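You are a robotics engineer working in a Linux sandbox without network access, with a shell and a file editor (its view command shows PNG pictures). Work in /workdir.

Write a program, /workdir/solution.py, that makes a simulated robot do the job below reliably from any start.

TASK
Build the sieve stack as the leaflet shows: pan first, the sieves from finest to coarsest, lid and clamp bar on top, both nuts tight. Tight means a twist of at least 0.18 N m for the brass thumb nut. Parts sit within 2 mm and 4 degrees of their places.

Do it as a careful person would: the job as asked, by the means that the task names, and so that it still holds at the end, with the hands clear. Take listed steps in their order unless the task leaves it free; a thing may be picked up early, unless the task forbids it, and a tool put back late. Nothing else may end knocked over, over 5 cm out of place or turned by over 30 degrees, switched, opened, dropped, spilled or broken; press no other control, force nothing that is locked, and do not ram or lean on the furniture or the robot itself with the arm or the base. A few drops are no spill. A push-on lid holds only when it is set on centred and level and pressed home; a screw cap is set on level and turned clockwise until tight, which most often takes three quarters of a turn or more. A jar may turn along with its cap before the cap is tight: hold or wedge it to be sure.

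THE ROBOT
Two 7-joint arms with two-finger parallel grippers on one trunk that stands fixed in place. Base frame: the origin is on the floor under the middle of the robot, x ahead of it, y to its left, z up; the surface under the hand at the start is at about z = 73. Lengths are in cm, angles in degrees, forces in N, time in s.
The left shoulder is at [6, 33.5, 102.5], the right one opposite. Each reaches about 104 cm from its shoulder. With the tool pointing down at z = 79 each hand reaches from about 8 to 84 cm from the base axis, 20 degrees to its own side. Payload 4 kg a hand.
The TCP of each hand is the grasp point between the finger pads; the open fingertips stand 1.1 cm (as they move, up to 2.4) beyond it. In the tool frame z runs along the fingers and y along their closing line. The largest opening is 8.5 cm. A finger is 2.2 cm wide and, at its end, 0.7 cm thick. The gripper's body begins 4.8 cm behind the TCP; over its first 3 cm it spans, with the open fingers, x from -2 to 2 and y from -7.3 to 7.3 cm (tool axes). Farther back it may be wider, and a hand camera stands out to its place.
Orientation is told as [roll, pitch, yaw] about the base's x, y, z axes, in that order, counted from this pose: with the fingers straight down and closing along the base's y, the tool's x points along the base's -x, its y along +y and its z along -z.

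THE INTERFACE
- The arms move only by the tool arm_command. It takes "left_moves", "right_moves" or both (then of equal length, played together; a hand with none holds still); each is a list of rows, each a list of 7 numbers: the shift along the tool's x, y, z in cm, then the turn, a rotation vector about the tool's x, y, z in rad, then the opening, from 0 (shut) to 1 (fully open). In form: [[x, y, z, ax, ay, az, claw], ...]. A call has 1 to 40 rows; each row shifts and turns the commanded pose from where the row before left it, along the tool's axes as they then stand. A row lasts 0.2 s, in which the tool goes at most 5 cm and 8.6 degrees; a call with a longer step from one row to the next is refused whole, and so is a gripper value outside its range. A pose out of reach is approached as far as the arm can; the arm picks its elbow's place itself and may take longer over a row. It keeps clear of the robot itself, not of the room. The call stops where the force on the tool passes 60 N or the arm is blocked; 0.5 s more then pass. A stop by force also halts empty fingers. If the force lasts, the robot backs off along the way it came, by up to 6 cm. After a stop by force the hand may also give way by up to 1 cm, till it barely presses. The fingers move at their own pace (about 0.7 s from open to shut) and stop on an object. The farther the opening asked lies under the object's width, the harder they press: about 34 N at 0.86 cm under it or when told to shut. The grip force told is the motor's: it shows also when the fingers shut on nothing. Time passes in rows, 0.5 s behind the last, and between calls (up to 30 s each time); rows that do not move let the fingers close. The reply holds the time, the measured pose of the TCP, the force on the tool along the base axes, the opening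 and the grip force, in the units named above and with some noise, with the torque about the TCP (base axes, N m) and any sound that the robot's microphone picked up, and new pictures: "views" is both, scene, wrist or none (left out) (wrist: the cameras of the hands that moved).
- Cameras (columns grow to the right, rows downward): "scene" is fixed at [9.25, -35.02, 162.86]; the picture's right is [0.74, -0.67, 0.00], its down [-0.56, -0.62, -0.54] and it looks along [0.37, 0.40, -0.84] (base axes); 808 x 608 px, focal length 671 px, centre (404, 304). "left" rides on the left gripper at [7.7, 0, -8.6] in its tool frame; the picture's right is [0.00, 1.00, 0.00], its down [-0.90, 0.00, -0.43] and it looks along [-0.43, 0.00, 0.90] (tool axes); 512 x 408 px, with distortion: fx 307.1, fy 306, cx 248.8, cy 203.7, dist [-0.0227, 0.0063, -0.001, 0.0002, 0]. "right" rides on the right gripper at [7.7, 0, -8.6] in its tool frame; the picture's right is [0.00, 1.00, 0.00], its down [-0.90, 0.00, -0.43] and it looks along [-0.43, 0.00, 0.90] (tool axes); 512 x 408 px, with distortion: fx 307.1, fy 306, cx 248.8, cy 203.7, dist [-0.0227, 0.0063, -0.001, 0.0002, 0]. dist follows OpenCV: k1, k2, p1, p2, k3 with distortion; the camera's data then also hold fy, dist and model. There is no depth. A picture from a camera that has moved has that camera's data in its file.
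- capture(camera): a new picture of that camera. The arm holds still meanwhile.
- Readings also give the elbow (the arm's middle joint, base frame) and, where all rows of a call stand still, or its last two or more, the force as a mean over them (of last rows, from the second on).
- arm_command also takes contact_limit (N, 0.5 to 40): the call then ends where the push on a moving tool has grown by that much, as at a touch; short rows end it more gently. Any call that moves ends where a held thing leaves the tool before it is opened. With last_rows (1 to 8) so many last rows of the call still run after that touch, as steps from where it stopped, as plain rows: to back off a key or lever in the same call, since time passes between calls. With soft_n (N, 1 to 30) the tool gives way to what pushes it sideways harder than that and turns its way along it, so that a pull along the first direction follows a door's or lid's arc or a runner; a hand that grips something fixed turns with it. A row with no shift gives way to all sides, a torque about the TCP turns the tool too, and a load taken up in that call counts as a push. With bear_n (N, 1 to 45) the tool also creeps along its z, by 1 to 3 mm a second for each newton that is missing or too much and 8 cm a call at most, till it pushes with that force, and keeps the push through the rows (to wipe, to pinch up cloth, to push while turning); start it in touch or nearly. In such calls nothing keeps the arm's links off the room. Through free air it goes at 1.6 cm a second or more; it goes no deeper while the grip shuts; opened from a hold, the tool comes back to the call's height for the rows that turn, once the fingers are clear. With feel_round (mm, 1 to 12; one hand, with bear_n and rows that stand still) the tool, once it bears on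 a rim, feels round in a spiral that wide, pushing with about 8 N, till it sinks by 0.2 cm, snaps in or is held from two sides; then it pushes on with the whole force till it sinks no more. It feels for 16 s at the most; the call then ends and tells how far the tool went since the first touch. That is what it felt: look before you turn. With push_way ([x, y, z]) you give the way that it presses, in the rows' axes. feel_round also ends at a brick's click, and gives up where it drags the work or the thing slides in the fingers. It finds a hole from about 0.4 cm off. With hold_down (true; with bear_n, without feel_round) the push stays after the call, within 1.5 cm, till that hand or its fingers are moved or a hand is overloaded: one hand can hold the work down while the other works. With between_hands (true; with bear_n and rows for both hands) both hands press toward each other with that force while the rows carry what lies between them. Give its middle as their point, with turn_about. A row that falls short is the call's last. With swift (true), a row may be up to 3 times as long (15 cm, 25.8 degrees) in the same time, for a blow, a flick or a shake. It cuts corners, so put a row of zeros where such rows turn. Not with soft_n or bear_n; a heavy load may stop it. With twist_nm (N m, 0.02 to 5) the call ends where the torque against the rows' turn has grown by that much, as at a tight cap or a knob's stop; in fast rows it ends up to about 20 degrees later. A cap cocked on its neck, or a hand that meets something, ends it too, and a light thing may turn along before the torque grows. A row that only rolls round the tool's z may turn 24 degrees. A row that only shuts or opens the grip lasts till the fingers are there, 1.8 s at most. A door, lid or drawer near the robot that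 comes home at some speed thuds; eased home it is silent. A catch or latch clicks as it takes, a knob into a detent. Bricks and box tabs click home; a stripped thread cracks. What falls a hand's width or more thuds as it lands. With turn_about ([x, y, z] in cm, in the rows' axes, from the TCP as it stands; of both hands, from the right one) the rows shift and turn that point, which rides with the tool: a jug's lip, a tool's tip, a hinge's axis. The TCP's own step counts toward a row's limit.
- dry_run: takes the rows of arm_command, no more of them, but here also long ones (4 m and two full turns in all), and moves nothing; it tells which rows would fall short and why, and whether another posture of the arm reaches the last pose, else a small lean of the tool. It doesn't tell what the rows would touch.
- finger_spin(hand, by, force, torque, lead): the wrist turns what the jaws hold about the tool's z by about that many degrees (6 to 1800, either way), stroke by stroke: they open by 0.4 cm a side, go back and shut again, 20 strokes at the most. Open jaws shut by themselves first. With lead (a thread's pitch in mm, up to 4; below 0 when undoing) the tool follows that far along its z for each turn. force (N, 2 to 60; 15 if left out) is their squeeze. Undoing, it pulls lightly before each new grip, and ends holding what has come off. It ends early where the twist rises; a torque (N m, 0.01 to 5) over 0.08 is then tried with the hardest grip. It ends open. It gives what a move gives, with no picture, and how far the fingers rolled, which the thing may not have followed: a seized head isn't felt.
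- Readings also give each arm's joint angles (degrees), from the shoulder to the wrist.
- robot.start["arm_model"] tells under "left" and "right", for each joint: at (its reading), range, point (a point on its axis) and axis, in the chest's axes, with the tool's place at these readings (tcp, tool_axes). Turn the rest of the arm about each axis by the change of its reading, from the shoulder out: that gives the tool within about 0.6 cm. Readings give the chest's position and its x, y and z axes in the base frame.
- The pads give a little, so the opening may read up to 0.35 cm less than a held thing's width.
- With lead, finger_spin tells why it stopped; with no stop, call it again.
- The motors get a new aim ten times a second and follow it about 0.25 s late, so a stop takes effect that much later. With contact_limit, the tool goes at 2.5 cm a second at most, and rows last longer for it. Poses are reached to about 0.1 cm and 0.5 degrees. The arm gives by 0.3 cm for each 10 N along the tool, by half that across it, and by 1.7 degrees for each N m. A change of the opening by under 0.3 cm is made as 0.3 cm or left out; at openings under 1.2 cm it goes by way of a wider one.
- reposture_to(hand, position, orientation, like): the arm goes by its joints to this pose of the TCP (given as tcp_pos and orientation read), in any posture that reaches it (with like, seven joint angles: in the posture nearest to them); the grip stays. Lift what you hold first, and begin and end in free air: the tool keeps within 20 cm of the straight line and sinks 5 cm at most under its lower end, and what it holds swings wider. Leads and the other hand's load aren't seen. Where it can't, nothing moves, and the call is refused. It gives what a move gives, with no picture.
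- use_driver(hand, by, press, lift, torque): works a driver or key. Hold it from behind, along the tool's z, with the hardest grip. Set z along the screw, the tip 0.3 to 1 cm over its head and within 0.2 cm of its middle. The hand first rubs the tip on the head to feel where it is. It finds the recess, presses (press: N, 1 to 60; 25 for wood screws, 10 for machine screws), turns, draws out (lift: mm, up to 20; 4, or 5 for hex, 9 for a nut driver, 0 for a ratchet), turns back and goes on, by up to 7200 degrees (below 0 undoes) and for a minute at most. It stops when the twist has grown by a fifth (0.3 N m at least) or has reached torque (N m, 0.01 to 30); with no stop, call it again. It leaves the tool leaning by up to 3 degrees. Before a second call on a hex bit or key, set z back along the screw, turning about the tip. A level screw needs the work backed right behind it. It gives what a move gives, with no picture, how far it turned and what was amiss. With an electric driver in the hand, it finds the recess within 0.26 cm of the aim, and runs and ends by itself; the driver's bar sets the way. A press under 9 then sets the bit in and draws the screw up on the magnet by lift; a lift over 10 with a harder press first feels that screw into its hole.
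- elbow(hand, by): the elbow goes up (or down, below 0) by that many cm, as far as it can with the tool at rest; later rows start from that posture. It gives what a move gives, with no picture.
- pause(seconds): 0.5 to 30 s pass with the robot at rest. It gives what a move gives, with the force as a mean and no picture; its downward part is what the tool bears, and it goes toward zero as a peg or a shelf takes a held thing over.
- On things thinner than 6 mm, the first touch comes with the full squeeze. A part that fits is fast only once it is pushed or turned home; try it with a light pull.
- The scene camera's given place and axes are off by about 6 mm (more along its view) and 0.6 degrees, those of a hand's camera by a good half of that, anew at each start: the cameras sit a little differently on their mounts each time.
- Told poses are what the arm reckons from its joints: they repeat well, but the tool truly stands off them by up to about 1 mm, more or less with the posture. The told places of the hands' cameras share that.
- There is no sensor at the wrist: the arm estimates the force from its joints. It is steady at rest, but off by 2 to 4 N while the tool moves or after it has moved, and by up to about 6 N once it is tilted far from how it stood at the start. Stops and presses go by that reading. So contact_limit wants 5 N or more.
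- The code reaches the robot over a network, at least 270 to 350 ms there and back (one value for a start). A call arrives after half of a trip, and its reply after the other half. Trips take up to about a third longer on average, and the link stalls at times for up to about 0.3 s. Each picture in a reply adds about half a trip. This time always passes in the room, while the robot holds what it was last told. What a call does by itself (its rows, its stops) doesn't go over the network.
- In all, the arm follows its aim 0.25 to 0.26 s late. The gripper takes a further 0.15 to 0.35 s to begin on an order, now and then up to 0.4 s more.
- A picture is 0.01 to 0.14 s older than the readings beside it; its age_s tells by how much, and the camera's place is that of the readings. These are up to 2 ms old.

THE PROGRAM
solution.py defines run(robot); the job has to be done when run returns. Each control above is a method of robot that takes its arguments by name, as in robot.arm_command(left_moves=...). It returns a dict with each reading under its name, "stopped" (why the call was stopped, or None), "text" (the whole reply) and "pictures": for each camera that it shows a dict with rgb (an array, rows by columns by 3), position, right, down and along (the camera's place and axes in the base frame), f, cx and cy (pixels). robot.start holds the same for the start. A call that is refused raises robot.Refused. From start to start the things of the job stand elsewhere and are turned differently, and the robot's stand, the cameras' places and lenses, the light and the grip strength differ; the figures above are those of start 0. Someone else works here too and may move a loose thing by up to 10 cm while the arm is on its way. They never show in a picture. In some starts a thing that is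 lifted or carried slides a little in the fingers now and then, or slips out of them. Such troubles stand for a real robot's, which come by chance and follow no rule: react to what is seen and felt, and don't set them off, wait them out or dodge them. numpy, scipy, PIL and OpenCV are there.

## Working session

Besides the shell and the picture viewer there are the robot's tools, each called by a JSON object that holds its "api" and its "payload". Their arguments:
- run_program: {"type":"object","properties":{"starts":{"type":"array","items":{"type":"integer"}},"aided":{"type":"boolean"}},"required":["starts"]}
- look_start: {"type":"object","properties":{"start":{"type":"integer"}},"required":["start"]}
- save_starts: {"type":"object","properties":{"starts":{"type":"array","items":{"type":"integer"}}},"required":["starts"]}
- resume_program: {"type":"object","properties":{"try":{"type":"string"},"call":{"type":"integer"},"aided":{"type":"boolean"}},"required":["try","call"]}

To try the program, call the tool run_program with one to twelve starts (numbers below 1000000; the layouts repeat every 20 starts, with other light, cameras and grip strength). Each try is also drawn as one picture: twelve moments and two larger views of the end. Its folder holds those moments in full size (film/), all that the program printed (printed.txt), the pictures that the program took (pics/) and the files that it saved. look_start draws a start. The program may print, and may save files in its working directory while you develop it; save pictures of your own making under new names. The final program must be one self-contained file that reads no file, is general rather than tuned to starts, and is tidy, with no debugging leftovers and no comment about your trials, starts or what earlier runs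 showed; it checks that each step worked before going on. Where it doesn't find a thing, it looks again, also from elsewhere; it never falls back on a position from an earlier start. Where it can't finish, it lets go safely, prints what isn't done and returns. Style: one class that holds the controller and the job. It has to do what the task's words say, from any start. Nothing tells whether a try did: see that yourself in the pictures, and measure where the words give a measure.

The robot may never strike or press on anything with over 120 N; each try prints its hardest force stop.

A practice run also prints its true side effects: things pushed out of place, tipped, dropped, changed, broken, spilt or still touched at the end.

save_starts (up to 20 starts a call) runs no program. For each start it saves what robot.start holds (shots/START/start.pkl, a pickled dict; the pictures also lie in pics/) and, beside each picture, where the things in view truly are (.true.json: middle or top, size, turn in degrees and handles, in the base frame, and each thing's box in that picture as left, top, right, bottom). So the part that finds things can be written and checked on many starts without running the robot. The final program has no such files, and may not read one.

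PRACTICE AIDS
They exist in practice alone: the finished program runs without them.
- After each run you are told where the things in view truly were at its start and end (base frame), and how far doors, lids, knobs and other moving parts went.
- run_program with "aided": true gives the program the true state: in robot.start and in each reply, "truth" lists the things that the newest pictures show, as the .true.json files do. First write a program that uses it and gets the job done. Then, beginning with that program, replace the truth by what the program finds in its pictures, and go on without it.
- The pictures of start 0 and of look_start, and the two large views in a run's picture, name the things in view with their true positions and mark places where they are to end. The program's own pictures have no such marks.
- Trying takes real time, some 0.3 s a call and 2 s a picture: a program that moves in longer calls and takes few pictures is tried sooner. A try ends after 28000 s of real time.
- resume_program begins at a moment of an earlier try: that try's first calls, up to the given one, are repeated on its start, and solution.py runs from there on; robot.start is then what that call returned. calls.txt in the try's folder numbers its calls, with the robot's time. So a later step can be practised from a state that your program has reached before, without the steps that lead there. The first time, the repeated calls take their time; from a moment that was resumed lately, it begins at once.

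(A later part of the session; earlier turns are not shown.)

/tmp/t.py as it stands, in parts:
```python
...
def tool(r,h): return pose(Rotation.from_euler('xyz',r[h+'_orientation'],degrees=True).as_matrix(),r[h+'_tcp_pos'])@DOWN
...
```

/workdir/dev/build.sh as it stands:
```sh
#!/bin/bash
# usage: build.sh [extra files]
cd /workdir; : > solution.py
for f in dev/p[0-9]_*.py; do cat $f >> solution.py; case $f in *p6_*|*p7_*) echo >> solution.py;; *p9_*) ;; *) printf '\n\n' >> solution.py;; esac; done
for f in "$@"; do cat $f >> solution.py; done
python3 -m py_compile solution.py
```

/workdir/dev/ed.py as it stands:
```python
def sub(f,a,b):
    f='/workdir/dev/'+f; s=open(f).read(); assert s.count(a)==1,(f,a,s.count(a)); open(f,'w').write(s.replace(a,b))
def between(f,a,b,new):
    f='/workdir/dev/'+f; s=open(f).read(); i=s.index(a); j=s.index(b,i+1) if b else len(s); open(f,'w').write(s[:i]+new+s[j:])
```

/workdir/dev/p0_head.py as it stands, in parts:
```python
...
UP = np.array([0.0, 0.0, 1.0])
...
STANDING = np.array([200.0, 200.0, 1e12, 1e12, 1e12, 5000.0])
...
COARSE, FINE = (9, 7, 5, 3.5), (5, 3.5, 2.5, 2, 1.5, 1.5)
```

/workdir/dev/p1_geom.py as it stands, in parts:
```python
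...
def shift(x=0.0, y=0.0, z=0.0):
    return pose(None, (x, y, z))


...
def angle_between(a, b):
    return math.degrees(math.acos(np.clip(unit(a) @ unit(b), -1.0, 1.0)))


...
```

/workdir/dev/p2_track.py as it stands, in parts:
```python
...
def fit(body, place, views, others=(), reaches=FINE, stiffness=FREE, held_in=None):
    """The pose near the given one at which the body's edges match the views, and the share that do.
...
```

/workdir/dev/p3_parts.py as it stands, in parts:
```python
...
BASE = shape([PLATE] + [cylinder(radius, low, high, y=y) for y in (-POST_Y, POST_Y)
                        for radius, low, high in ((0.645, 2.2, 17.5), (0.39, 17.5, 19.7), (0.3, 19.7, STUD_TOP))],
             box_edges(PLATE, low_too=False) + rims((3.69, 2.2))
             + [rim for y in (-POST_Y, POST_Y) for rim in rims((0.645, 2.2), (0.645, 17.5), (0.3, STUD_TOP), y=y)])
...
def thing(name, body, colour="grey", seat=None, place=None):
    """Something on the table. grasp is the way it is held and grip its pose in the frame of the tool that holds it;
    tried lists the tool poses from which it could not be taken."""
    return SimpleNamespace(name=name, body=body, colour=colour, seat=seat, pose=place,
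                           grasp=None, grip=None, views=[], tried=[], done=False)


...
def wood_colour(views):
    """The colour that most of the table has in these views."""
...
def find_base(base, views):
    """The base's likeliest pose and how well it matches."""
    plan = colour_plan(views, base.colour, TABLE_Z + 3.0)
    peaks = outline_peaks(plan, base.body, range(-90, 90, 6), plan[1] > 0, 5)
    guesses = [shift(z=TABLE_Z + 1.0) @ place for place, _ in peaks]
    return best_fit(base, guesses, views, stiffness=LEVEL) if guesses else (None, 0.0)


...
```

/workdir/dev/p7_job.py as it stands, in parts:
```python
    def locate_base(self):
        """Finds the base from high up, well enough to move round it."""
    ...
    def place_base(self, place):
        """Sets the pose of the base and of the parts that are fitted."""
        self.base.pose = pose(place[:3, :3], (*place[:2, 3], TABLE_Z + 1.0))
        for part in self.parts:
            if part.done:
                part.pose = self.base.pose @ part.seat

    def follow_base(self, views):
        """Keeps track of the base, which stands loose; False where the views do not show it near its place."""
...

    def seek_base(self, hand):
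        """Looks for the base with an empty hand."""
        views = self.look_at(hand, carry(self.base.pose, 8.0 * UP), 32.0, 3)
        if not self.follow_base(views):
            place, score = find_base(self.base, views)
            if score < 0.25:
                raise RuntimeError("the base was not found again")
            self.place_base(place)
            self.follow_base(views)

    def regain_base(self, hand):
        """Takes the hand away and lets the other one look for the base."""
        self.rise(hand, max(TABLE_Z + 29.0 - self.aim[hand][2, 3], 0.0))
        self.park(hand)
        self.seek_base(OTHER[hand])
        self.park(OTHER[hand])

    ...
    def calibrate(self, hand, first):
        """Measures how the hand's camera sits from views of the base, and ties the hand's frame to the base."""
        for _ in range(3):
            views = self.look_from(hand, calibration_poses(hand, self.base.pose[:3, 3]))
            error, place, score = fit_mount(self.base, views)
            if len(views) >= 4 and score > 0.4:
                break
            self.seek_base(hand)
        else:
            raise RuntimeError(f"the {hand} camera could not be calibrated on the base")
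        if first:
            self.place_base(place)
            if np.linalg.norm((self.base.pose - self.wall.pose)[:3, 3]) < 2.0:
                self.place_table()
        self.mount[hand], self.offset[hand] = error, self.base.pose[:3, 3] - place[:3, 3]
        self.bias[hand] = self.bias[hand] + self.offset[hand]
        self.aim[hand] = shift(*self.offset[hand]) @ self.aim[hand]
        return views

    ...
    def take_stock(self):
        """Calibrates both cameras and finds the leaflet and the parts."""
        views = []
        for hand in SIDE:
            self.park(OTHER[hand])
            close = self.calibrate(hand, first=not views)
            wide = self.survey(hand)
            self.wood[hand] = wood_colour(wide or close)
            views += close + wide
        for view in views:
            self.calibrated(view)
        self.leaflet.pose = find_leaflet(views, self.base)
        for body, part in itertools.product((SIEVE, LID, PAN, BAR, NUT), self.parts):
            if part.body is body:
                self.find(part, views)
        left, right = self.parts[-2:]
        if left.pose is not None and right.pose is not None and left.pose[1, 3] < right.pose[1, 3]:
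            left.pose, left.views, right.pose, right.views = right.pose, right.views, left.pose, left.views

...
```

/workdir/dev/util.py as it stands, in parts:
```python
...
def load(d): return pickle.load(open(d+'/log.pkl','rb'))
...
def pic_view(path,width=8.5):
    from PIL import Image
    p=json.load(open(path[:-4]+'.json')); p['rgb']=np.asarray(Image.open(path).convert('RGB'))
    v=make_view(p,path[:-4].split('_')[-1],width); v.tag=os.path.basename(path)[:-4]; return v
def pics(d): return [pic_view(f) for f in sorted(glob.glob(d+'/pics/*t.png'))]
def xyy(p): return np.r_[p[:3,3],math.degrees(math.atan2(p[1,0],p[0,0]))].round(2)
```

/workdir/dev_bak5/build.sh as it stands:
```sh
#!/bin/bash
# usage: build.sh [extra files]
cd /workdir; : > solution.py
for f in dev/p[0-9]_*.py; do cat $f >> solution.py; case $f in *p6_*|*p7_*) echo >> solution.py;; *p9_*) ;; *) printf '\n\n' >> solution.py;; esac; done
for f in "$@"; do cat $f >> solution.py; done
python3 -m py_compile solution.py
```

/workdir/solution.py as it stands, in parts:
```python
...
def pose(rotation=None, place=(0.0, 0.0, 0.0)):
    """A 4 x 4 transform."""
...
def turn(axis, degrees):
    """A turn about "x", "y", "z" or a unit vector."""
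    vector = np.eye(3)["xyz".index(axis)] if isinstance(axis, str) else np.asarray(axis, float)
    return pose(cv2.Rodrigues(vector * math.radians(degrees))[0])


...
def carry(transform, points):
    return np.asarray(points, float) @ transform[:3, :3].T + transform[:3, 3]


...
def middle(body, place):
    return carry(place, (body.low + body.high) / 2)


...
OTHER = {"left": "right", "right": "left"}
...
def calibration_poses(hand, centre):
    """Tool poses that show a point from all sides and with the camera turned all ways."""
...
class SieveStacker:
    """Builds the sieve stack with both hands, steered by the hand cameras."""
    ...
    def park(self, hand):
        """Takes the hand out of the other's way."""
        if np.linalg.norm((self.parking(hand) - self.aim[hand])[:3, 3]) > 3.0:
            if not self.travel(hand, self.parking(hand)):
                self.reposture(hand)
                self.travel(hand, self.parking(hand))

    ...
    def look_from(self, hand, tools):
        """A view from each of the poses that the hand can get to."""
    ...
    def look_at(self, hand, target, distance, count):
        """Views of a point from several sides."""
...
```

```bash
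cd /workdir/dev && cat > t40.py <<'E'
from util import *
V=pics('/workdir/runs/021_start402')[2:]
for v in V: print(v.tag, v.tool[:3,3].round(1), round(angle_between(v.tool[:3,2],-UP)))
w=wood_colour(V[:1])
for v in V: v.wood=w
base=thing('base',BASE,place=shift(52.71,13.86,74))
for k in (8,9,10,17):
    W=V[k:k+3]; p,s=find_base(base,W); print([v.tag for v in W],xyy(p),round(s,2), 'follow',round(fit(BASE,base.pose,W,(),FINE,STANDING,np.eye(4))[1],2))
E
python3 t40.py; sed -n 215,518p p7_job.py; grep -n "def home" -B3 -A8 p4_plan.py; grep -n "HOME_Z" p4_plan.py | head -3
```

```text
002_left [ 42.   20.  105.9] 0
004_right [ 42.  -20.1 106. ] 0
014_left [47.7 18.9 98.9] 0
017_left [47.7 18.9 99. ] 0
019_left [47.7 18.9 99. ] 0
022_left [47.7 18.9 99. ] 0
024_left [49.6  8.4 98. ] 20
027_left [ 55.5  18.8 101.2] 20
029_left [ 48.1  19.1 100.8] 20
032_left [ 51.7  12.2 103.9] 0
034_left [ 54.6  21.4 102.7] 20
037_left [ 44.7   9.2 102. ] 20
040_left [65.3  5.8 99. ] 0
043_left [65.4  5.8 99. ] 0
045_left [65.3  5.9 99.1] 0
048_left [65.3  5.8 99.1] 0
050_left [ 56.4   7.4 100.8] 20
053_left [65.1  3.3 98. ] 20
055_left [ 63.1   5.1 101.3] 20
058_left [ 72.6   1.2 100.7] 20
['029_left', '032_left', '034_left'] [53.01 13.72 73.87 -0.4 ] 0.28 follow 0.27
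['032_left', '034_left', '037_left'] [ 94.26 -10.38  72.58 -76.19] 0.29 follow 0.27
['034_left', '037_left', '040_left'] [52.75 13.8  74.    0.24] 0.38 follow 0.38
['053_left', '055_left', '058_left'] [52.66 13.83 73.84 -0.32] 0.33 follow 0.31
        if part.body is not NUT and tilt(part.pose) < 1.0 and len(part.views) > 1:
            return True
        hand = self.nearer_hand(part.pose[:3, 3])
        self.park(OTHER[hand])
        views = self.look_at(hand, middle(part.body, part.pose), 17.0 if part.body is NUT else 21.0, 2)
        return not views or self.track(part, views, afresh=True)

    def reach_for(self, hand, part, hold):
        """Brings the open fingers round the part, watching whether it stays there; tells whether they are round it."""
        reply = self.travel(hand, part.pose @ hold @ shift(z=-APPROACH), part.grasp.opening, look=True)
        if not reply or not self.track(part, [reply["view"]]):
            return False
        tool = part.pose @ hold
        if not np.isfinite(pick_costs(hand, part.grasp, tool[None], self.obstacles(hand, part))[0]):
            return False
        self.go(hand, tool @ shift(z=-APPROACH / 2), 1.5, **{"contact_limit": 10.0} if tilt(part.pose) > 35.0 else {})
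        reply = self.go(hand, tool, 0.5, look=True, contact_limit=10.0)
        if reply["arrived"] and self.track(part, [reply["view"]]):
            error = (inverse(self.measured(hand)) @ part.pose @ hold)[:3, 3]
            if np.linalg.norm(error) < 0.5:
                if part.body is NUT and abs(error[0]) > 0.06:
                    self.go(hand, self.aim[hand] @ shift(error[0]))
                return True
        self.let_go(hand, part.grasp.opening)
        return False

    def pick_up(self, part):
        """Takes the part. Gives the hand that holds it, or None after a failed try."""
        plan = self.plan(part) if self.look_closely(part) and not self.in_seat(part) else None
        if plan is None:
            return None
        hand, part.pose, part.grasp, hold = plan
        part.tried.append(part.pose @ hold)
        self.park(OTHER[hand])
        if not self.reach_for(hand, part, hold):
            return None
        self.set_fingers(hand, 0.0)
        part.grip, part.views, self.load[hand] = inverse(hold), [], part
        lift = self.holding(hand) and self.rise(hand, 4.0, look=True, contact_limit=15.0)
        if not lift or lift["stopped"] or not self.check_grip(hand, lift):
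            self.let_go(hand, part.grasp.opening)
            return None
        part.tried = []
        return hand

    def holding(self, hand):
        return abs(self.readings[hand + "_width"] - self.load[hand].grasp.width) < 0.33

    def check_grip(self, hand, reply):
        """Whether the load is still in the fingers; takes from the reply's view how it sits there."""
        part = self.load[hand]
        if self.holding(hand) and reply and reply["view"]:
            part.grip, part.views = grip_in_view(part.body, part.grip, reply["view"])[0], [reply["view"]]
        part.pose = self.measured(hand) @ part.grip
        return self.holding(hand)

    def let_go(self, hand, width):
        """Opens the fingers and backs off; gives a view of what they held."""
        if self.load[hand] and not self.holding(hand):
            print(f"The {self.load[hand].name} has slipped from the fingers.")
        self.set_fingers(hand, width)
        self.load[hand] = None
        return self.go(hand, self.aim[hand] @ shift(z=-APPROACH), 1.5, look=True)["view"]

    def place_for(self, hand, target):
        """The cost and the pose of the best of the target's places for the load."""
        part = self.load[hand]
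        return best_place(hand, part.grasp, inverse(part.grip), target, self.obstacles(hand, part), self.aim[hand])

    def bring(self, hand, target):
        """Carries the load to just over the best of the target's places, and gives that place; else None."""
        part = self.load[hand]
        for _ in range(5):
            cost, place = self.place_for(hand, target)
            if not np.isfinite(cost):
                return None
            over = shift(z=target.hover) @ place
            reply = self.travel(hand, over @ inverse(part.grip), look=True)
            if not self.check_grip(hand, reply):
                return None
            error = inverse(over) @ part.pose
            if reply and np.linalg.norm(error[:3, 3]) < 0.6 and tilt(error) < 4.0:
                return place
            if not reply:
                target.costs = target.costs + 4.0 * alike(target.places, place)
        return None

    def lower(self, hand, place, start, end):
        """Lowers the load between two heights over the place until it touches; gives how high it then is."""
        part = self.load[hand]
        tool = place @ inverse(part.grip)
        self.go(hand, shift(z=start) @ tool, 1.0)
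        reply = self.go(hand, shift(z=end) @ tool, 0.18, look=True, contact_limit=7.0)
        self.check_grip(hand, reply)
        return middle(part.body, part.pose)[2] - middle(part.body, place)[2]

    def set_aside(self, hand):
        """Sets the load down on a free spot of the board, or where it is if it cannot be brought there."""
        part = self.load[hand]
        place = self.bring(hand, rest_target(part.body, self.free_spot(hand, part))) if self.holding(hand) else None
        if place is not None:
            self.lower(hand, place, 0.8, -0.25)
        elif self.holding(hand):
            self.go(hand, shift(z=TABLE_Z - lowest(part.body, part.pose)) @ self.aim[hand], 0.4, contact_limit=7.0)
        self.let_go(hand, part.grasp.opening)

    # ------------------------------------------------------------ fitting the parts

    def put_in(self, hand):
        """Carries the load to its seat and sets it in; gives its place there, or None."""
        part = self.load[hand]
        for last_try in (False, True):
            place = self.bring(hand, seat_target(part.body, self.base.pose @ part.seat)) if held_to_fit(part) else None
            if place is None:
                return None
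            on_base = inverse(self.base.pose) @ place
            if (self.follow_base(part.views) or last_try) and self.insert(hand, on_base):
                return on_base
            if last_try or not self.holding(hand) or not held_to_fit(part):
                return None
            self.regain_base(hand)

    def insert(self, hand, on_base):
        """Lowers the load into its seat; where it catches on the rim, tries round about."""
        part = self.load[hand]
        body = part.body
        for aside in body.play * ROUND_ABOUT:
            place = self.base.pose @ on_base
            if not np.isfinite(self.place_for(hand, target_of([place]))[0]) or not held_to_fit(part):
                return False
            height = self.lower(hand, shift(*aside) @ place, body.entry + 0.5, -0.7)
            if not self.holding(hand):
                return False
            if -0.45 < height < 0.4 and tilt(part.pose) < 3.5 and (not body.thread or self.start_thread(hand)):
                if aside.any() and (body is SIEVE or body is LID):
                    self.draw_true(hand, (part.pose - place)[:3, 3])
                return True
            if not self.check_grip(hand, self.rise(hand, body.entry + 1.2 - height, look=True)):
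                return False
            self.follow_base(part.views)
        return False

    def draw_true(self, hand, aside):
        """Draws the held top of the stack, which stands so far aside, to the middle. Each ring has play in the next:
        circles that close in on the middle bring those below there too."""
        goal = shift(*-aside[:2]) @ self.aim[hand]
        circling = [carry(turn("z", 45.0 * row), (0.26 - 0.0055 * row, 0.0, 0.0)) for row in range(38)]
        self.move(hand, [shift(*offset) @ goal for offset in circling] + [goal], bound=True)

    def start_thread(self, hand):
        """Turns the held nut under a light push. The thread has caught if the nut goes down with the turn."""
        resting, axis = self.aim[hand], self.load[hand].grip[:3, 3]
        self.move(hand, [shift(z=-0.25) @ resting], bound=True)
        height = self.measured(hand)[2, 3]
        self.move(hand, rolled(self.aim[hand], FIRST_TURN, 8.0, axis), bound=True)
        sunk = height - self.measured(hand)[2, 3]
        caught = sunk > 0.5 * THREAD_PITCH * FIRST_TURN / 360.0
        if not caught:
            self.move(hand, rolled(shift(z=0.2) @ self.aim[hand], -FIRST_TURN, 8.0, axis), bound=True)
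        return caught and self.holding(hand)

    def release_at(self, hand, part, on_base):
        """Lets go of the part at a place on the base and sees where it stays."""
        part.pose = self.base.pose @ on_base
        views = [self.let_go(hand, part.grasp.opening)]
        self.follow_base(views)
        place, others = self.base.pose @ on_base, self.neighbours(part)
        part.pose, score = fit(part.body, place, views, others, FINE, RESTING)
        part.views = views
        if score > max(fit(part.body, place, views, others, COARSE + FINE)[1] - 0.08, 0.35) and self.in_seat(part):
            return
        part.pose = place
        views = self.look_at(hand, middle(part.body, place), 19.0, 2)
        if not self.follow_base(views):
            self.regain_base(hand)
        part.pose = self.base.pose @ on_base
        if not self.track(part, views):
            self.search(part)

    def in_seat(self, part):
        """Whether the part was last seen in its seat, or a nut on its thread."""
        error = inverse(self.base.pose @ part.seat) @ part.pose
        x, y, z = error[:3, 3]
        return math.hypot(x, y) < 0.2 and -0.2 < z < part.body.thread + 0.2 and tilt(error) < 4.0

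    def regrip(self, hand, place):
        """Winds the open hand back and takes hold of the nut at its place."""
        path = rolled(self.aim[hand], self.wrist_roll(hand) - WOUND_BACK, 23.0)
        upright = align(path[-1][:3, 2], -UP) @ path[-1]
        goal = pose(upright[:3, :3], place[:3, 3] + SCREWING_HEIGHT * UP)
        arrived = self.move(hand, path + straight(path[-1], goal, 1.0))["arrived"]
        if arrived:
            self.set_fingers(hand, 0.0)
        return arrived and abs(self.readings[hand + "_width"] - NUT_GRASP.width) < 0.33

    def twist_borne(self, hand):
        """Twists the held nut a little more and lets go: the wrist's torque falls by what the nut bore."""
        tool = shift(z=self.measured(hand)[2, 3] - self.aim[hand][2, 3]) @ self.aim[hand]
        loaded = self.move(hand, rolled(tool, 4.0, 2.0), bound=True)[hand + "_wrist_torque"][2]
        self.set_fingers(hand, NUT_GRASP.opening)
        return loaded - self.readings[hand + "_wrist_torque"][2]

    def screw_down(self, hand, nut):
        """Runs the nut down its thread and tightens it, slowly and with a push that keeps the base from turning."""
        seat, nut.grasp, hold = self.base.pose @ nut.seat, NUT_GRASP, next(holds(NUT_GRASP))[1]
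        target, obstacles = seat_target(NUT, seat), self.obstacles(hand, nut)
        cost, place = best_place(hand, NUT_GRASP, hold, target, obstacles, self.aim[hand])
        if not np.isfinite(cost) or not self.travel(hand, place @ hold @ shift(z=-APPROACH), NUT_GRASP.opening):
            return False
        left = np.clip(nut.pose[2, 3] - seat[2, 3], 0.0, NUT.thread - THREAD_PITCH * FIRST_TURN / 360.0)
        tight, twists = False, []
        for _ in range(20):
            if tight or not self.regrip(hand, shift(z=left) @ seat):
                break
            last_turns = left < 1.3 * THREAD_PITCH
            angle, step, push = (195.0, 5.0, 0.35) if last_turns else (270.0, 23.0, 0.15)
            start, roll = self.aim[hand], self.wrist_roll(hand)
            reply = self.move(hand, rolled(shift(z=-push) @ start, angle, step), bound=True, twist_nm=TIGHTENING_TORQUE)
            turned = roll - self.wrist_roll(hand) if reply["stopped"] else angle
            left = max(left - THREAD_PITCH * turned / 360.0, 0.0)
            if last_turns or reply["stopped"]:
                twists.append(self.twist_borne(hand))
                tight = twists[-1] > TIGHTENING_TORQUE or sum(twist > LEAST_TORQUE for twist in twists) > 1
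            else:
                self.set_fingers(hand, NUT_GRASP.opening)
        print(f"The {nut.name} bears a twist of {max(twists, default=0.0):.2f} N m.")
        self.release_at(hand, nut, shift(z=0.0 if tight else left) @ nut.seat)
        return tight and self.in_seat(nut) and nut.pose[2, 3] < seat[2, 3] + 0.2

    def fetch(self, part):
        """One try at bringing the part into its seat. Gives the hand that took it, if any."""
        hand = self.pick_up(part)
        on_base = self.put_in(hand) if hand else None
        if on_base is not None:
            self.release_at(hand, part, on_base)
        elif hand:
            self.jolted |= self.parts[2].done and np.linalg.norm((part.pose - self.base.pose)[:2, 3]) < 10.0
            self.set_aside(hand)
            self.search(part)
        elif not self.in_seat(part):
            self.search(part)
        return hand

    def install(self, part):
        """Fits the part, trying again after whatever goes wrong."""
        hand = self.nearer_hand((self.base.pose @ part.seat)[:3, 3])
        if part.pose is None:
            self.search(part)
        for _ in range(10):
            if not self.in_seat(part):
                hand = self.fetch(part) or hand
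            if self.in_seat(part) and (not part.body.thread or self.screw_down(hand, part)):
                part.done, part.pose = True, self.base.pose @ part.seat
                return
        raise RuntimeError(f"the {part.name} could not be fitted")

    def centre_stack(self):
        """Whether the stack stands true on the base. Where it does not, or something may have fallen on it, a hand
        spans the lid and the top ring, which stands a little less far aside, and draws them to the middle."""
        ring, lid = self.parts[4:6]
        for hand, allowed in zip(("left", "right") * 2, (0.12, 0.13, 0.15, 0.18)):
            self.park(OTHER[hand])
            views = self.look_at(hand, middle(LID, lid.pose), 21.0, 2)
            if not views or not self.follow_base(views):
                continue
            place, score = fit(LID, lid.pose, views, self.neighbours(lid), COARSE + FINE, RESTING)
            aside = (place - lid.pose)[:3, 3]
            if score > 0.35 and np.linalg.norm(aside) < allowed and not self.jolted:
                return True
            tools = np.array([shift(*aside) @ ring.pose @ shift(z=ACROSS_HEIGHT) @ turn("z", yaw) @ DOWN
                              for yaw in (-90, 90)])
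            tool = tools[strain(hand, tools).argmin()]
            if score > 0.35 and self.travel(hand, tool @ shift(z=-APPROACH), 8.5):
                if self.go(hand, tool, 0.5, contact_limit=10.0)["arrived"]:
                    self.set_fingers(hand, 0.0)
                    self.draw_true(hand, 0.8 * aside)
                    self.jolted = False
                self.let_go(hand, 8.5)
        return False

    def build(self):
        """Does the whole job and tells how it went."""
        centred = False
        try:
            self.locate_base()
            self.take_stock()
            for part in self.parts:
                self.install(part)
                if part.body is BAR:
                    self.centre_stack()
            centred = self.centre_stack()
        except (RuntimeError, np.linalg.LinAlgError, self.robot.Refused) as trouble:
            print(f"Stopped: {trouble}.")
        self.withdraw()
        missing = [f"the {part.name}" for part in self.parts if not part.done] + ["the last check"] * (not centred)
        print("Not done: " + ", ".join(missing) + "." if missing else "The stack is built and both nuts are tight.")

    def withdraw(self):
        """Sets down what a hand still holds and takes both hands clear."""
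        for hand in SIDE if self.base.pose is not None else ():
            with contextlib.suppress(self.robot.Refused):
                if self.load[hand]:
                    self.set_aside(hand)
                self.park(hand)
27-    return np.array([6.0, 33.5 * SIDE[hand], 102.5])
28-
29-
30:def home(hand):
31-    return shift(42.0, 20.0 * SIDE[hand], HOME_Z) @ turn("z", 25 * SIDE[hand]) @ DOWN
32-
33-
34-def arm_joints(hand, tools, swing):
35-    """The wrist and the elbow for each tool pose, with the elbow swung outward from the top by so many degrees."""
36-    wrist = tools[:, :3, 3] - HAND_LENGTH * tools[:, :3, 2]
37-    axis, reach = unit(wrist - shoulder(hand)), np.linalg.norm(wrist - shoulder(hand), axis=1, keepdims=True)
38-    along = (UPPER_ARM ** 2 - FOREARM ** 2 + reach ** 2) / (2 * reach)
17:HOME_Z = TABLE_Z + 33.0
31:    return shift(42.0, 20.0 * SIDE[hand], HOME_Z) @ turn("z", 25 * SIDE[hand]) @ DOWN
```

```bash
cd /workdir/dev && cat > t41.py <<'E'
from util import *
from multiprocessing import Pool
cv2.setNumThreads(1)
R=pickle.load(open('cache/calsets.pkl','rb'))
def job(d):
    out=[]; base=thing('base',BASE)
    for h in R[d]:
        o=R[d][h]; v=pic_view(o['first']); v.wood=wood_colour([v]); p,s=find_base(base,[v])
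        out.append((s,99 if p is None else np.linalg.norm((p-o['truth'])[:2,3])))
    return out
if __name__=='__main__':
    with Pool(2) as P: res=P.map(job,list(R))
    A=np.array([x for r in res for x in r]); ok=A[:,1]<2
    print('true',ok.sum(),np.sort(A[ok,0])[:10],'worst offset',A[ok,1].max()); print('false',(~ok).sum(),np.sort(A[~ok,0])[::-1][:10])
    B=np.array([max(r) for r in res]); print('best of both: lowest',np.sort(B[:,0])[:10],'offset max',B[:,1].max())
E
time python3 t41.py; grep -n "base" harness.py | head -20; grep -c "" ../runs/01[4-8]_*/trace.txt | head -2; grep -il "seek_base\|regain" ../runs/01[4-8]_*/trace.txt | wc -l
```

```text
true 176 [0.562 0.577 0.607 0.615 0.615 0.617 0.636 0.636 0.637 0.639] worst offset 0.9225532193445755
false 15 [0.489 0.482 0.479 0.46  0.424 0.384 0.346 0.324 0.247 0.202]
best of both: lowest [0.577 0.615 0.637 0.662 0.662 0.679 0.68  0.685 0.687 0.69 ] offset max 0.8365262116249561
11:        s._r=robot; s.log=[]; s.Refused=robot.Refused; s.tag=None; s.truth=[]; s.base=None
25:                    if 'base' in t['name']: s.base=np.array(t['centre'])
39:    m=middle(part.body,part.pose); out='at %s tilt %.1f'%(m-s.base.pose[:3,3],tilt(part.pose))
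42:    if T and s.robot.base is not None:
43:        t=min(T,key=lambda t:np.linalg.norm(m-t['centre'])); c=np.array(t['centre'])-[*s.robot.base[:2],74]
44:        out+=' | true %s tilt %s err %s'%(c,t['tilt'],m-s.base.pose[:3,3]-c)
64:for _n in('install','pick_up','search','set_aside','reposture','screw_down','insert','regain_base','release_at','withdraw','locate_base','take_stock','seek_base'): _wrap(_n,True)
65:_wrap('centre_stack',True,show=lambda s,p,r,F,a:'%s lid %s sc %.2f truth %s'%(r,F[-1][0][:3,3]-s.base.pose[:3,3],F[-1][1],[(t['name'][:6],np.array(t['centre'][:2])-s.robot.base[:2]) for t in s.robot.truth if 'sieve' in t['name'] and 'base' not in t['name'] and 'leaf' not in t['name']]))
74:_wrap('calibrate',show=lambda s,p,r,F,a:'%s %d views offset %s base %s true %s'%(a[0],len(r),s.offset[a[0]],s.base.pose[:3,3],s.robot.base))
76:_wrap('follow_base',show=lambda s,p,r,F,a:'%s %.2f/%.2f(%d) %s yaw %.1f true %s'%(r,F[0][1],max(f[1] for f in F),len(F),s.base.pose[:2,3],math.degrees(math.atan2(s.base.pose[1,0],s.base.pose[0,0])),[(t['centre'][:2],t['yaw']) for t in s.robot.truth if 'base' in t['name']]))
84:    robot.save(); pickle.dump(dict(mount=s.mount,offset=s.offset,wood=s.wood,base=s.base.pose),open('state.pkl','wb'))
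../runs/014_start1/trace.txt:200
../runs/014_start10/trace.txt:139
2
real	1m30.761s
user	2m58.883s
sys	0m0.787s
```

```bash
cd /workdir/dev && grep -h -A3 "seek_base" ../runs/01[4-8]_*/trace.txt | cut -c1-170 | head -24; grep -h "follow_base" ../runs/01[4-8]_*/trace.txt | grep -o "\(True\|False\) [0-9.]*/[0-9.]*" | awk '{split($2,a,"/"); print a[2]}' | sort -n | awk '{v[NR]=$1} END{print NR, v[1],v[3],v[10],v[int(NR*.02)],v[int(NR*.05)],v[int(NR/2)]}'; grep -n "def fit_mount" -A22 p2_track.py | head -8
```

```text
1361 0.11 0.14 0.32 0.51 0.56 0.70
128:def fit_mount(base, views):
129-    """The error of a hand camera's mount and the base's pose, from views of the base."""
130-    error, place = np.eye(4), base.pose
131-    stiffness = np.r_[LEVEL, [4.0] * 3, [1e4] * 3]
132-    for reach in (9, 7, 5, 4, 3, 2.5, 2, 1.5, 1.5):
133-        parts = []
134-        for view in views:
135-            view.camera = view.told @ error
```

```bash
cd /workdir/dev && grep -i -h -B2 -A5 "seek_base\|regain" ../runs/01[4-8]_*/trace.txt | cut -c1-190 | head -30; echo ----; grep -H "follow_base.* False" ../runs/01[4-8]_*/trace.txt | cut -c9-150 | head -20
```

```text
  76   145    check_grip True w0.43 sc 0.44/0.44 grip [ 0.25 -3.74  4.37] lean 0.7 at [0.01 0.03 8.17] tilt 0.2 | true [-0.1  0.3  8.3] tilt 1 err [ 0.11 -0.27 -0.13]
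  76   145    follow_base False 0.41/0.41(31) [58.38 -1.08] yaw 0.1 true [([58.5, -1.0], -90.0)]
  76   145    regain_base finest sieve left
  85   164      follow_base True 0.68/0.68(1) [58.36 -1.06] yaw 0.1 true [([58.5, -1.0], -90.0)]
  89   173    check_grip True w0.43 sc 0.44/0.44 grip [ 0.25 -3.74  4.37] lean 0.7 at [ 0.01 -0.02  8.08] tilt 0.0 | true [-0.1  0.3  8.2] tilt 1 err [ 0.11 -0.32 -0.12]
  89   173    follow_base False 0.43/0.43(31) [58.36 -1.06] yaw 0.1 true [([58.5, -1.0], -90.0)]
  89   173    regain_base finest sieve left
  98   193      follow_base True 0.68/0.68(1) [58.37 -1.07] yaw 0.0 true [([58.5, -1.0], -90.0)]
 102   202    INJECTED DROP finest sieve from [ 0.  -0.   6.4]
 103   203    travel FAILED to [54.64 -0.77 84.76]
 103   203    check_grip False w0.00 sc 0.00/0.00 grip [ 0.25 -3.74  4.37] lean 0.7 at [-0.04 -0.    8.21] tilt 0.3 | true [-6.1  0.2  5.9] tilt 19 err [ 6.06 -0.2   2.31]
 103   203    bring FAILED
--
 296   653    check_grip True w3.04 sc 0.54/0.54 grip [-0.03 -0.    2.87] lean 0.1 at [-0.03 -6.44 22.29] tilt 0.4 | true [ 0.1 -6.4 22.3] tilt 1 err [-0.13 -0.04 -0.01]
 296   653    follow_base False 0.40/0.43(31) [58.6   9.12] yaw 0.1 true [([58.5, 9.0], -90.0)]
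 296   653    regain_base right nut right
 305   670      follow_base True 0.56/0.56(1) [58.6   9.16] yaw -0.0 true [([58.5, 9.0], -90.0)]
 309   674    > arm_command {}   {'heard': 'thud'} F [-1.0, 0.3, -1.4] Tz 0.09 w 3.96 p [58.55, -6.42, 98.12] yaw -60.0 q7 82.0
 309   679    INJECTED DROP right nut from [  0.01 -19.9   21.3 ]
 310   682    travel FAILED to [58.59  2.79 98.17]
 310   682    check_grip False w0.00 sc 0.00/0.00 grip [-0.03 -0.    2.87] lean 0.1 at [ -0.06 -15.47  22.28] tilt 0.2 | true [ 0.   6.4 19.7] tilt 0 err [ -0.06 -21.87   2.58]
--
 329   716    check_grip True w2.99 sc 0.53/0.52 grip [-0.01 -0.01  2.95] lean 0.0 at [-0.15 -6.34 22.2 ] tilt 0.2 | true [ 0.  -6.3 22.2] tilt 0 err [-0.15 -0.04 -0.  ]
 329   716    follow_base False 0.41/0.41(31) [58.6   9.16] yaw -0.0 true [([58.5, 9.0], -90.0)]
 329   716    regain_base right nut right
 338   733      follow_base True 0.52/0.52(1) [58.6   9.13] yaw -0.0 true [([58.5, 9.0], -90.0)]
 342   742    check_grip True w2.99 sc 0.54/0.55 grip [-0.03 -0.01  2.96] lean 0.3 at [-0.01 -6.34 22.29] tilt 0.3 | true [ 0.1 -6.3 22.3] tilt 0 err [-0.11 -0.04 -0.01]
 342   742    follow_base True 0.47/0.47(31) [58.5   9.16] yaw 0.1 true [([58.5, 9.0], -90.0)]
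 342   742    insert right nut right
 344   744      > arm_command {'contact_limit': 7.0} STOP row 10 (right) force on the tool changed by as much as was a  F [-0.9, -0.6, -1.3] Tz 0.11 w 2.99 p [58.45, 2.7, 96.42] yaw -60.0 q7
----
014_start3/trace.txt:  76   145    follow_base False 0.41/0.41(31) [58.38 -1.08] yaw 0.1 true [([58.5, -1.0], -90.0)]
014_start3/trace.txt:  89   173    follow_base False 0.43/0.43(31) [58.36 -1.06] yaw 0.1 true [([58.5, -1.0], -90.0)]
014_start9/trace.txt: 238   489      follow_base False 0.39/0.39(31) [58.6   9.11] yaw 0.3 true [([58.5, 9.0], -90.0)]
014_start9/trace.txt: 296   653    follow_base False 0.40/0.43(31) [58.6   9.12] yaw 0.1 true [([58.5, 9.0], -90.0)]
014_start9/trace.txt: 329   716    follow_base False 0.41/0.41(31) [58.6   9.16] yaw -0.0 true [([58.5, 9.0], -90.0)]
018_start46/trace.txt: 426   926      follow_base False 0.10/0.32(31) [48.61  9.09] yaw 0.1 true [([49.6, 11.6], -90.0)]
018_start46/trace.txt: 445   974      follow_base False 0.16/0.32(31) [48.61  9.09] yaw 0.1 true [([49.6, 11.6], -90.0)]
018_start46/trace.txt: 485  1063      follow_base False 0.06/0.15(31) [48.61  9.09] yaw 0.1 true [([50.4, 16.4], -96.0)]
018_start46/trace.txt: 505  1116      follow_base False 0.04/0.14(31) [48.61  9.09] yaw 0.1 true [([50.4, 16.4], -96.0)]
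018_start46/trace.txt: 544  1223      follow_base False 0.08/0.16(31) [48.61  9.09] yaw 0.1 true [([49.4, 17.3], -88.0)]
018_start46/trace.txt: 563  1273      follow_base False 0.05/0.14(31) [48.61  9.09] yaw 0.1 true [([49.4, 17.3], -88.0)]
018_start46/trace.txt: 567  1303    follow_base False 0.03/0.11(31) [48.61  9.09] yaw 0.1 true [([49.4, 17.3], -88.0)]
018_start46/trace.txt: 573  1316    follow_base False 0.08/0.16(31) [48.61  9.09] yaw 0.1 true [([49.4, 17.3], -88.0)]
018_start46/trace.txt: 581  1328    follow_base False 0.04/0.14(31) [48.61  9.09] yaw 0.1 true [([49.4, 17.3], -88.0)]
018_start46/trace.txt: 587  1340    follow_base False 0.08/0.15(31) [48.61  9.09] yaw 0.1 true [([49.4, 17.3], -88.0)]
```

```bash
cd /workdir/dev && python3 - <<'E'
from ed import *
sub('p2_track.py',"for reach in (9, 7, 5, 4, 3, 2.5, 2, 1.5, 1.5):","for reach in (24, 18, 14, 11, 9, 9, 7, 7, 5, 5, 4, 3, 2.5, 2, 1.5, 1.5):")
between('p7_job.py',"    def seek_base(self, hand):","    def regain_base",'''    def seek_base(self, hand):
        """Looks for the base with an empty hand. A new place counts only where the views bear it out."""
        last = self.base.pose
        for distance in (32.0, 39.0, 27.0):
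            views = self.look_at(hand, carry(last, 8.0 * UP), distance, 3)
            if self.follow_base(views):
                return
            place = find_base(self.base, views)[0]
            if place is not None and np.linalg.norm((place - last)[:3, 3]) < 15.0:
                self.place_base(place)
                if self.follow_base(views):
                    return
                self.place_base(last)
        raise RuntimeError("the base was not found again")

''')
between('p7_job.py',"        for _ in range(3):\n            views = self.look_from(hand, calibration_poses","        else:\n            raise RuntimeError(f\"the {hand} camera",'''        for least in (0.55, 0.5, 0.45):
            self.park(OTHER[hand])
            views = self.look_from(hand, calibration_poses(hand, self.base.pose[:3, 3]))
            error, place, score = fit_mount(self.base, views)
            if len(views) >= 4 and score > least and (first or np.linalg.norm((place - self.base.pose)[:3, 3]) < 1.0):
                break
            if first:
                self.locate_base()
            else:
                self.regain_base(hand)
''')
sub('p7_job.py',"""            self.park(OTHER[hand])
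            close = self.calibrate(""","""            close = self.calibrate(""")
s=open('build.sh').read()
s=s.replace('for f in "$@"','''python3 -c "
import re; s=open('solution.py').read(); open('solution.py','w').write(re.sub(r'\\n{4,}','\\n\\n\\n',s))"
for f in "$@"''')
open('build.sh','w').write(s)
E
cat > x_recal.py <<'E'


# practice only: spoil the first calibration of each hand, later misplace the known base
_fm, _n = fit_mount, [0]
def fit_mount(base, views):
    e, p, s = _fm(base, views); _n[0] += 1
    print("fit_mount", views[0].hand, len(views), round(s, 2), p[:3, 3].round(2), e[:3, 3].round(2))
    return e, p, (0.3 if _n[0] in (1, 3) else s)
def _install(self, part):
    print("found", [(p.name, None if p.pose is None else middle(p.body, p.pose).round(1).tolist()) for p in self.parts])
    true = self.base.pose
    self.place_base(shift(-3.0, 4.0) @ true @ turn("z", 10))
    self.regain_base("right")
    print("regained, off by", (self.base.pose - true)[:3, 3].round(2), round(math.degrees(self.base.pose[1, 0] - true[1, 0]), 1))
    raise RuntimeError("end of test")
SieveStacker.install = _install
E
./build.sh && diff <(grep -v '^$' ../final_v2.py) <(grep -v '^$' ../solution.py); awk 'length>120' ../solution.py | wc -l; cp ../solution.py ../final_v3.py; ./build.sh dev/x_recal.py
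```

```text
289c289
<     for reach in (9, 7, 5, 4, 3, 2.5, 2, 1.5, 1.5):
---
>     for reach in (24, 18, 14, 11, 9, 9, 7, 7, 5, 5, 4, 3, 2.5, 2, 1.5, 1.5):
1108,1115c1108,1120
<         """Looks for the base with an empty hand."""
<         views = self.look_at(hand, carry(self.base.pose, 8.0 * UP), 32.0, 3)
<         if not self.follow_base(views):
<             place, score = find_base(self.base, views)
<             if score < 0.25:
<                 raise RuntimeError("the base was not found again")
<             self.place_base(place)
<             self.follow_base(views)
---
>         """Looks for the base with an empty hand. A new place counts only where the views bear it out."""
>         last = self.base.pose
>         for distance in (32.0, 39.0, 27.0):
>             views = self.look_at(hand, carry(last, 8.0 * UP), distance, 3)
>             if self.follow_base(views):
>                 return
>             place = find_base(self.base, views)[0]
>             if place is not None and np.linalg.norm((place - last)[:3, 3]) < 15.0:
>                 self.place_base(place)
>                 if self.follow_base(views):
>                     return
>                 self.place_base(last)
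>         raise RuntimeError("the base was not found again")
1128c1133,1134
<         for _ in range(3):
---
>         for least in (0.55, 0.5, 0.45):
>             self.park(OTHER[hand])
1131c1137
<             if len(views) >= 4 and score > 0.4:
---
>             if len(views) >= 4 and score > least and (first or np.linalg.norm((place - self.base.pose)[:3, 3]) < 1.0):
1133c1139,1142
<             self.seek_base(hand)
---
>             if first:
>                 self.locate_base()
>             else:
>                 self.regain_base(hand)
1154d1162
<             self.park(OTHER[hand])
0
```

{"api": "run_program", "payload": {"starts": [402,51], "aided": true}}

```text
start 402: the program ran to its end; ended at 227 s after 124 calls; force stops 0; side effects: none; picture: runs/022_start402/film.png
truly, at the start (base frame, cm): bottom pan middle [50.2, -23.1, 75.5], turned -3.0 degrees; finest sieve middle [66.6, 32.3, 75.7], turned 99.0 degrees; fine sieve middle [67.2, -21.5, 75.7], turned 155.0 degrees; medium sieve middle [60.3, 52.1, 75.3], turned -59.0 degrees; coarse sieve middle [50.5, 31.5, 75.7], turned -75.0 degrees; sieve lid middle [67.8, -1.0, 75.2], turned 166.0 degrees; clamp bar middle [65.0, 14.0, 74.6], turned -90.0 degrees; brass thumb nut middle [66.7, 41.3, 75.0], turned -115.0 degrees; brass thumb nut middle [64.8, -12.0, 75.0], turned -155.0 degrees; grader base middle [53.5, 14.0, 83.9], turned -90.0 degrees; sieves board middle [56.5, 14.0, 73.5], turned -90.0 degrees; sieve stack leaflet middle [86.2, 5.7, 86.3], turned -83.0 degrees
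truly, at the end (base frame, cm): bottom pan middle [50.2, -23.1, 75.5], turned -3.0 degrees; finest sieve middle [66.6, 32.3, 75.7], turned 99.0 degrees; fine sieve middle [67.2, -21.5, 75.7], turned 155.0 degrees; medium sieve middle [60.3, 52.1, 75.3], turned -59.0 degrees; coarse sieve middle [50.5, 31.5, 75.7], turned -75.0 degrees; sieve lid middle [67.8, -1.0, 75.2], turned 166.0 degrees; clamp bar middle [65.0, 14.0, 74.6], turned -90.0 degrees; brass thumb nut middle [66.7, 41.3, 75.0], turned -115.0 degrees; brass thumb nut middle [64.8, -12.0, 75.0], turned -155.0 degrees; grader base middle [53.5, 14.0, 83.9], turned -90.0 degrees
fit_mount left 7 0.75 [53.47 14.03 73.95] [-0.04  0.17  1.01]
fit_mount left 7 0.74 [53.46 14.02 73.95] [-0.02  0.14  1.  ]
fit_mount right 7 0.74 [53.47 13.81 73.94] [ 0.1   0.12 -0.08]
fit_mount right 7 0.73 [53.48 13.81 73.93] [ 0.12  0.11 -0.07]
found [('pan', [50.2, -23.1, 75.5]), ('finest sieve', [66.5, 32.3, 75.7]), ('fine sieve', [67.1, -21.4, 75.7]), ('medium sieve', [60.2, 52.0, 75.4]), ('coarse sieve', [50.5, 31.5, 75.7]), ('lid', [67.7, -0.9, 75.2]), ('clamp bar', [65.0, 14.0, 74.4]), ('left nut', [66.7, 41.3, 75.0]), ('right nut', [64.7, -12.0, 75.0])]
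regained, off by [-0.01 -0.03  0.  ] -0.1
Stopped: end of test.
Not done: the pan, the finest sieve, the fine sieve, the medium sieve, the coarse sieve, the lid, the clamp bar, the left nut, the right nut, the last check.

start 51: the program ran to its end; ended at 236 s after 118 calls; force stops 0; side effects: none; picture: runs/022_start51/film.png
truly, at the start (base frame, cm): bottom pan middle [52.4, -25.4, 75.7], turned -88.0 degrees; finest sieve middle [64.5, 11.7, 75.7], turned 24.0 degrees; fine sieve middle [53.2, -37.8, 75.7], turned -166.0 degrees; medium sieve middle [70.6, 26.2, 75.7], turned 128.0 degrees; coarse sieve middle [50.6, 11.1, 75.7], turned 80.0 degrees; sieve lid middle [66.3, -28.5, 75.2], turned -166.0 degrees; clamp bar middle [73.3, -10.0, 74.6], turned -118.0 degrees; brass thumb nut middle [54.8, 32.3, 74.0], turned -155.0 degrees; brass thumb nut middle [69.7, -36.8, 75.0], turned -73.0 degrees; grader base middle [58.5, -6.0, 83.9], turned -90.0 degrees; sieves board middle [61.5, -6.0, 73.5], turned -90.0 degrees
truly, at the end (base frame, cm): bottom pan middle [52.4, -25.4, 75.7], turned -88.0 degrees; finest sieve middle [64.5, 11.7, 75.7], turned 24.0 degrees; fine sieve middle [53.2, -37.8, 75.7], turned -166.0 degrees; medium sieve middle [70.6, 26.2, 75.7], turned 128.0 degrees; coarse sieve middle [50.6, 11.1, 75.7], turned 80.0 degrees; sieve lid middle [66.3, -28.5, 75.2], turned -166.0 degrees; clamp bar middle [73.3, -10.0, 74.6], turned -118.0 degrees; brass thumb nut middle [54.8, 32.3, 74.0], turned -155.0 degrees; brass thumb nut middle [69.7, -36.8, 75.0], turned -73.0 degrees; grader base middle [58.5, -6.0, 83.9], turned -90.0 degrees
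fit_mount left 8 0.73 [58.52 -6.04 73.97] [0.08 0.39 0.33]
fit_mount left 8 0.72 [58.5  -6.06 73.99] [0.09 0.41 0.31]
fit_mount right 7 0.78 [58.55 -5.96 73.95] [ 0.26 -0.23 -0.4 ]
fit_mount right 7 0.77 [58.55 -5.96 73.98] [ 0.27 -0.22 -0.42]
found [('pan', [52.4, -25.4, 75.7]), ('finest sieve', [64.5, 11.6, 75.7]), ('fine sieve', [53.2, -37.8, 75.7]), ('medium sieve', [70.6, 26.1, 75.7]), ('coarse sieve', [50.6, 11.0, 75.7]), ('lid', [66.3, -28.6, 75.0]), ('clamp bar', [73.4, -10.0, 74.4]), ('left nut', [54.8, 32.2, 73.9]), ('right nut', [69.7, -36.9, 75.0])]
regained, off by [-0.    0.01  0.  ] -0.0
Stopped: end of test.
Not done: the pan, the finest sieve, the fine sieve, the medium sieve, the coarse sieve, the lid, the clamp bar, the left nut, the right nut, the last check.
```

```bash
cd /workdir && cp final_v3.py solution.py && tail -5 solution.py
```

```text
                    self.set_aside(hand)
                self.park(hand)

def run(robot):
    SieveStacker(robot).build()
```

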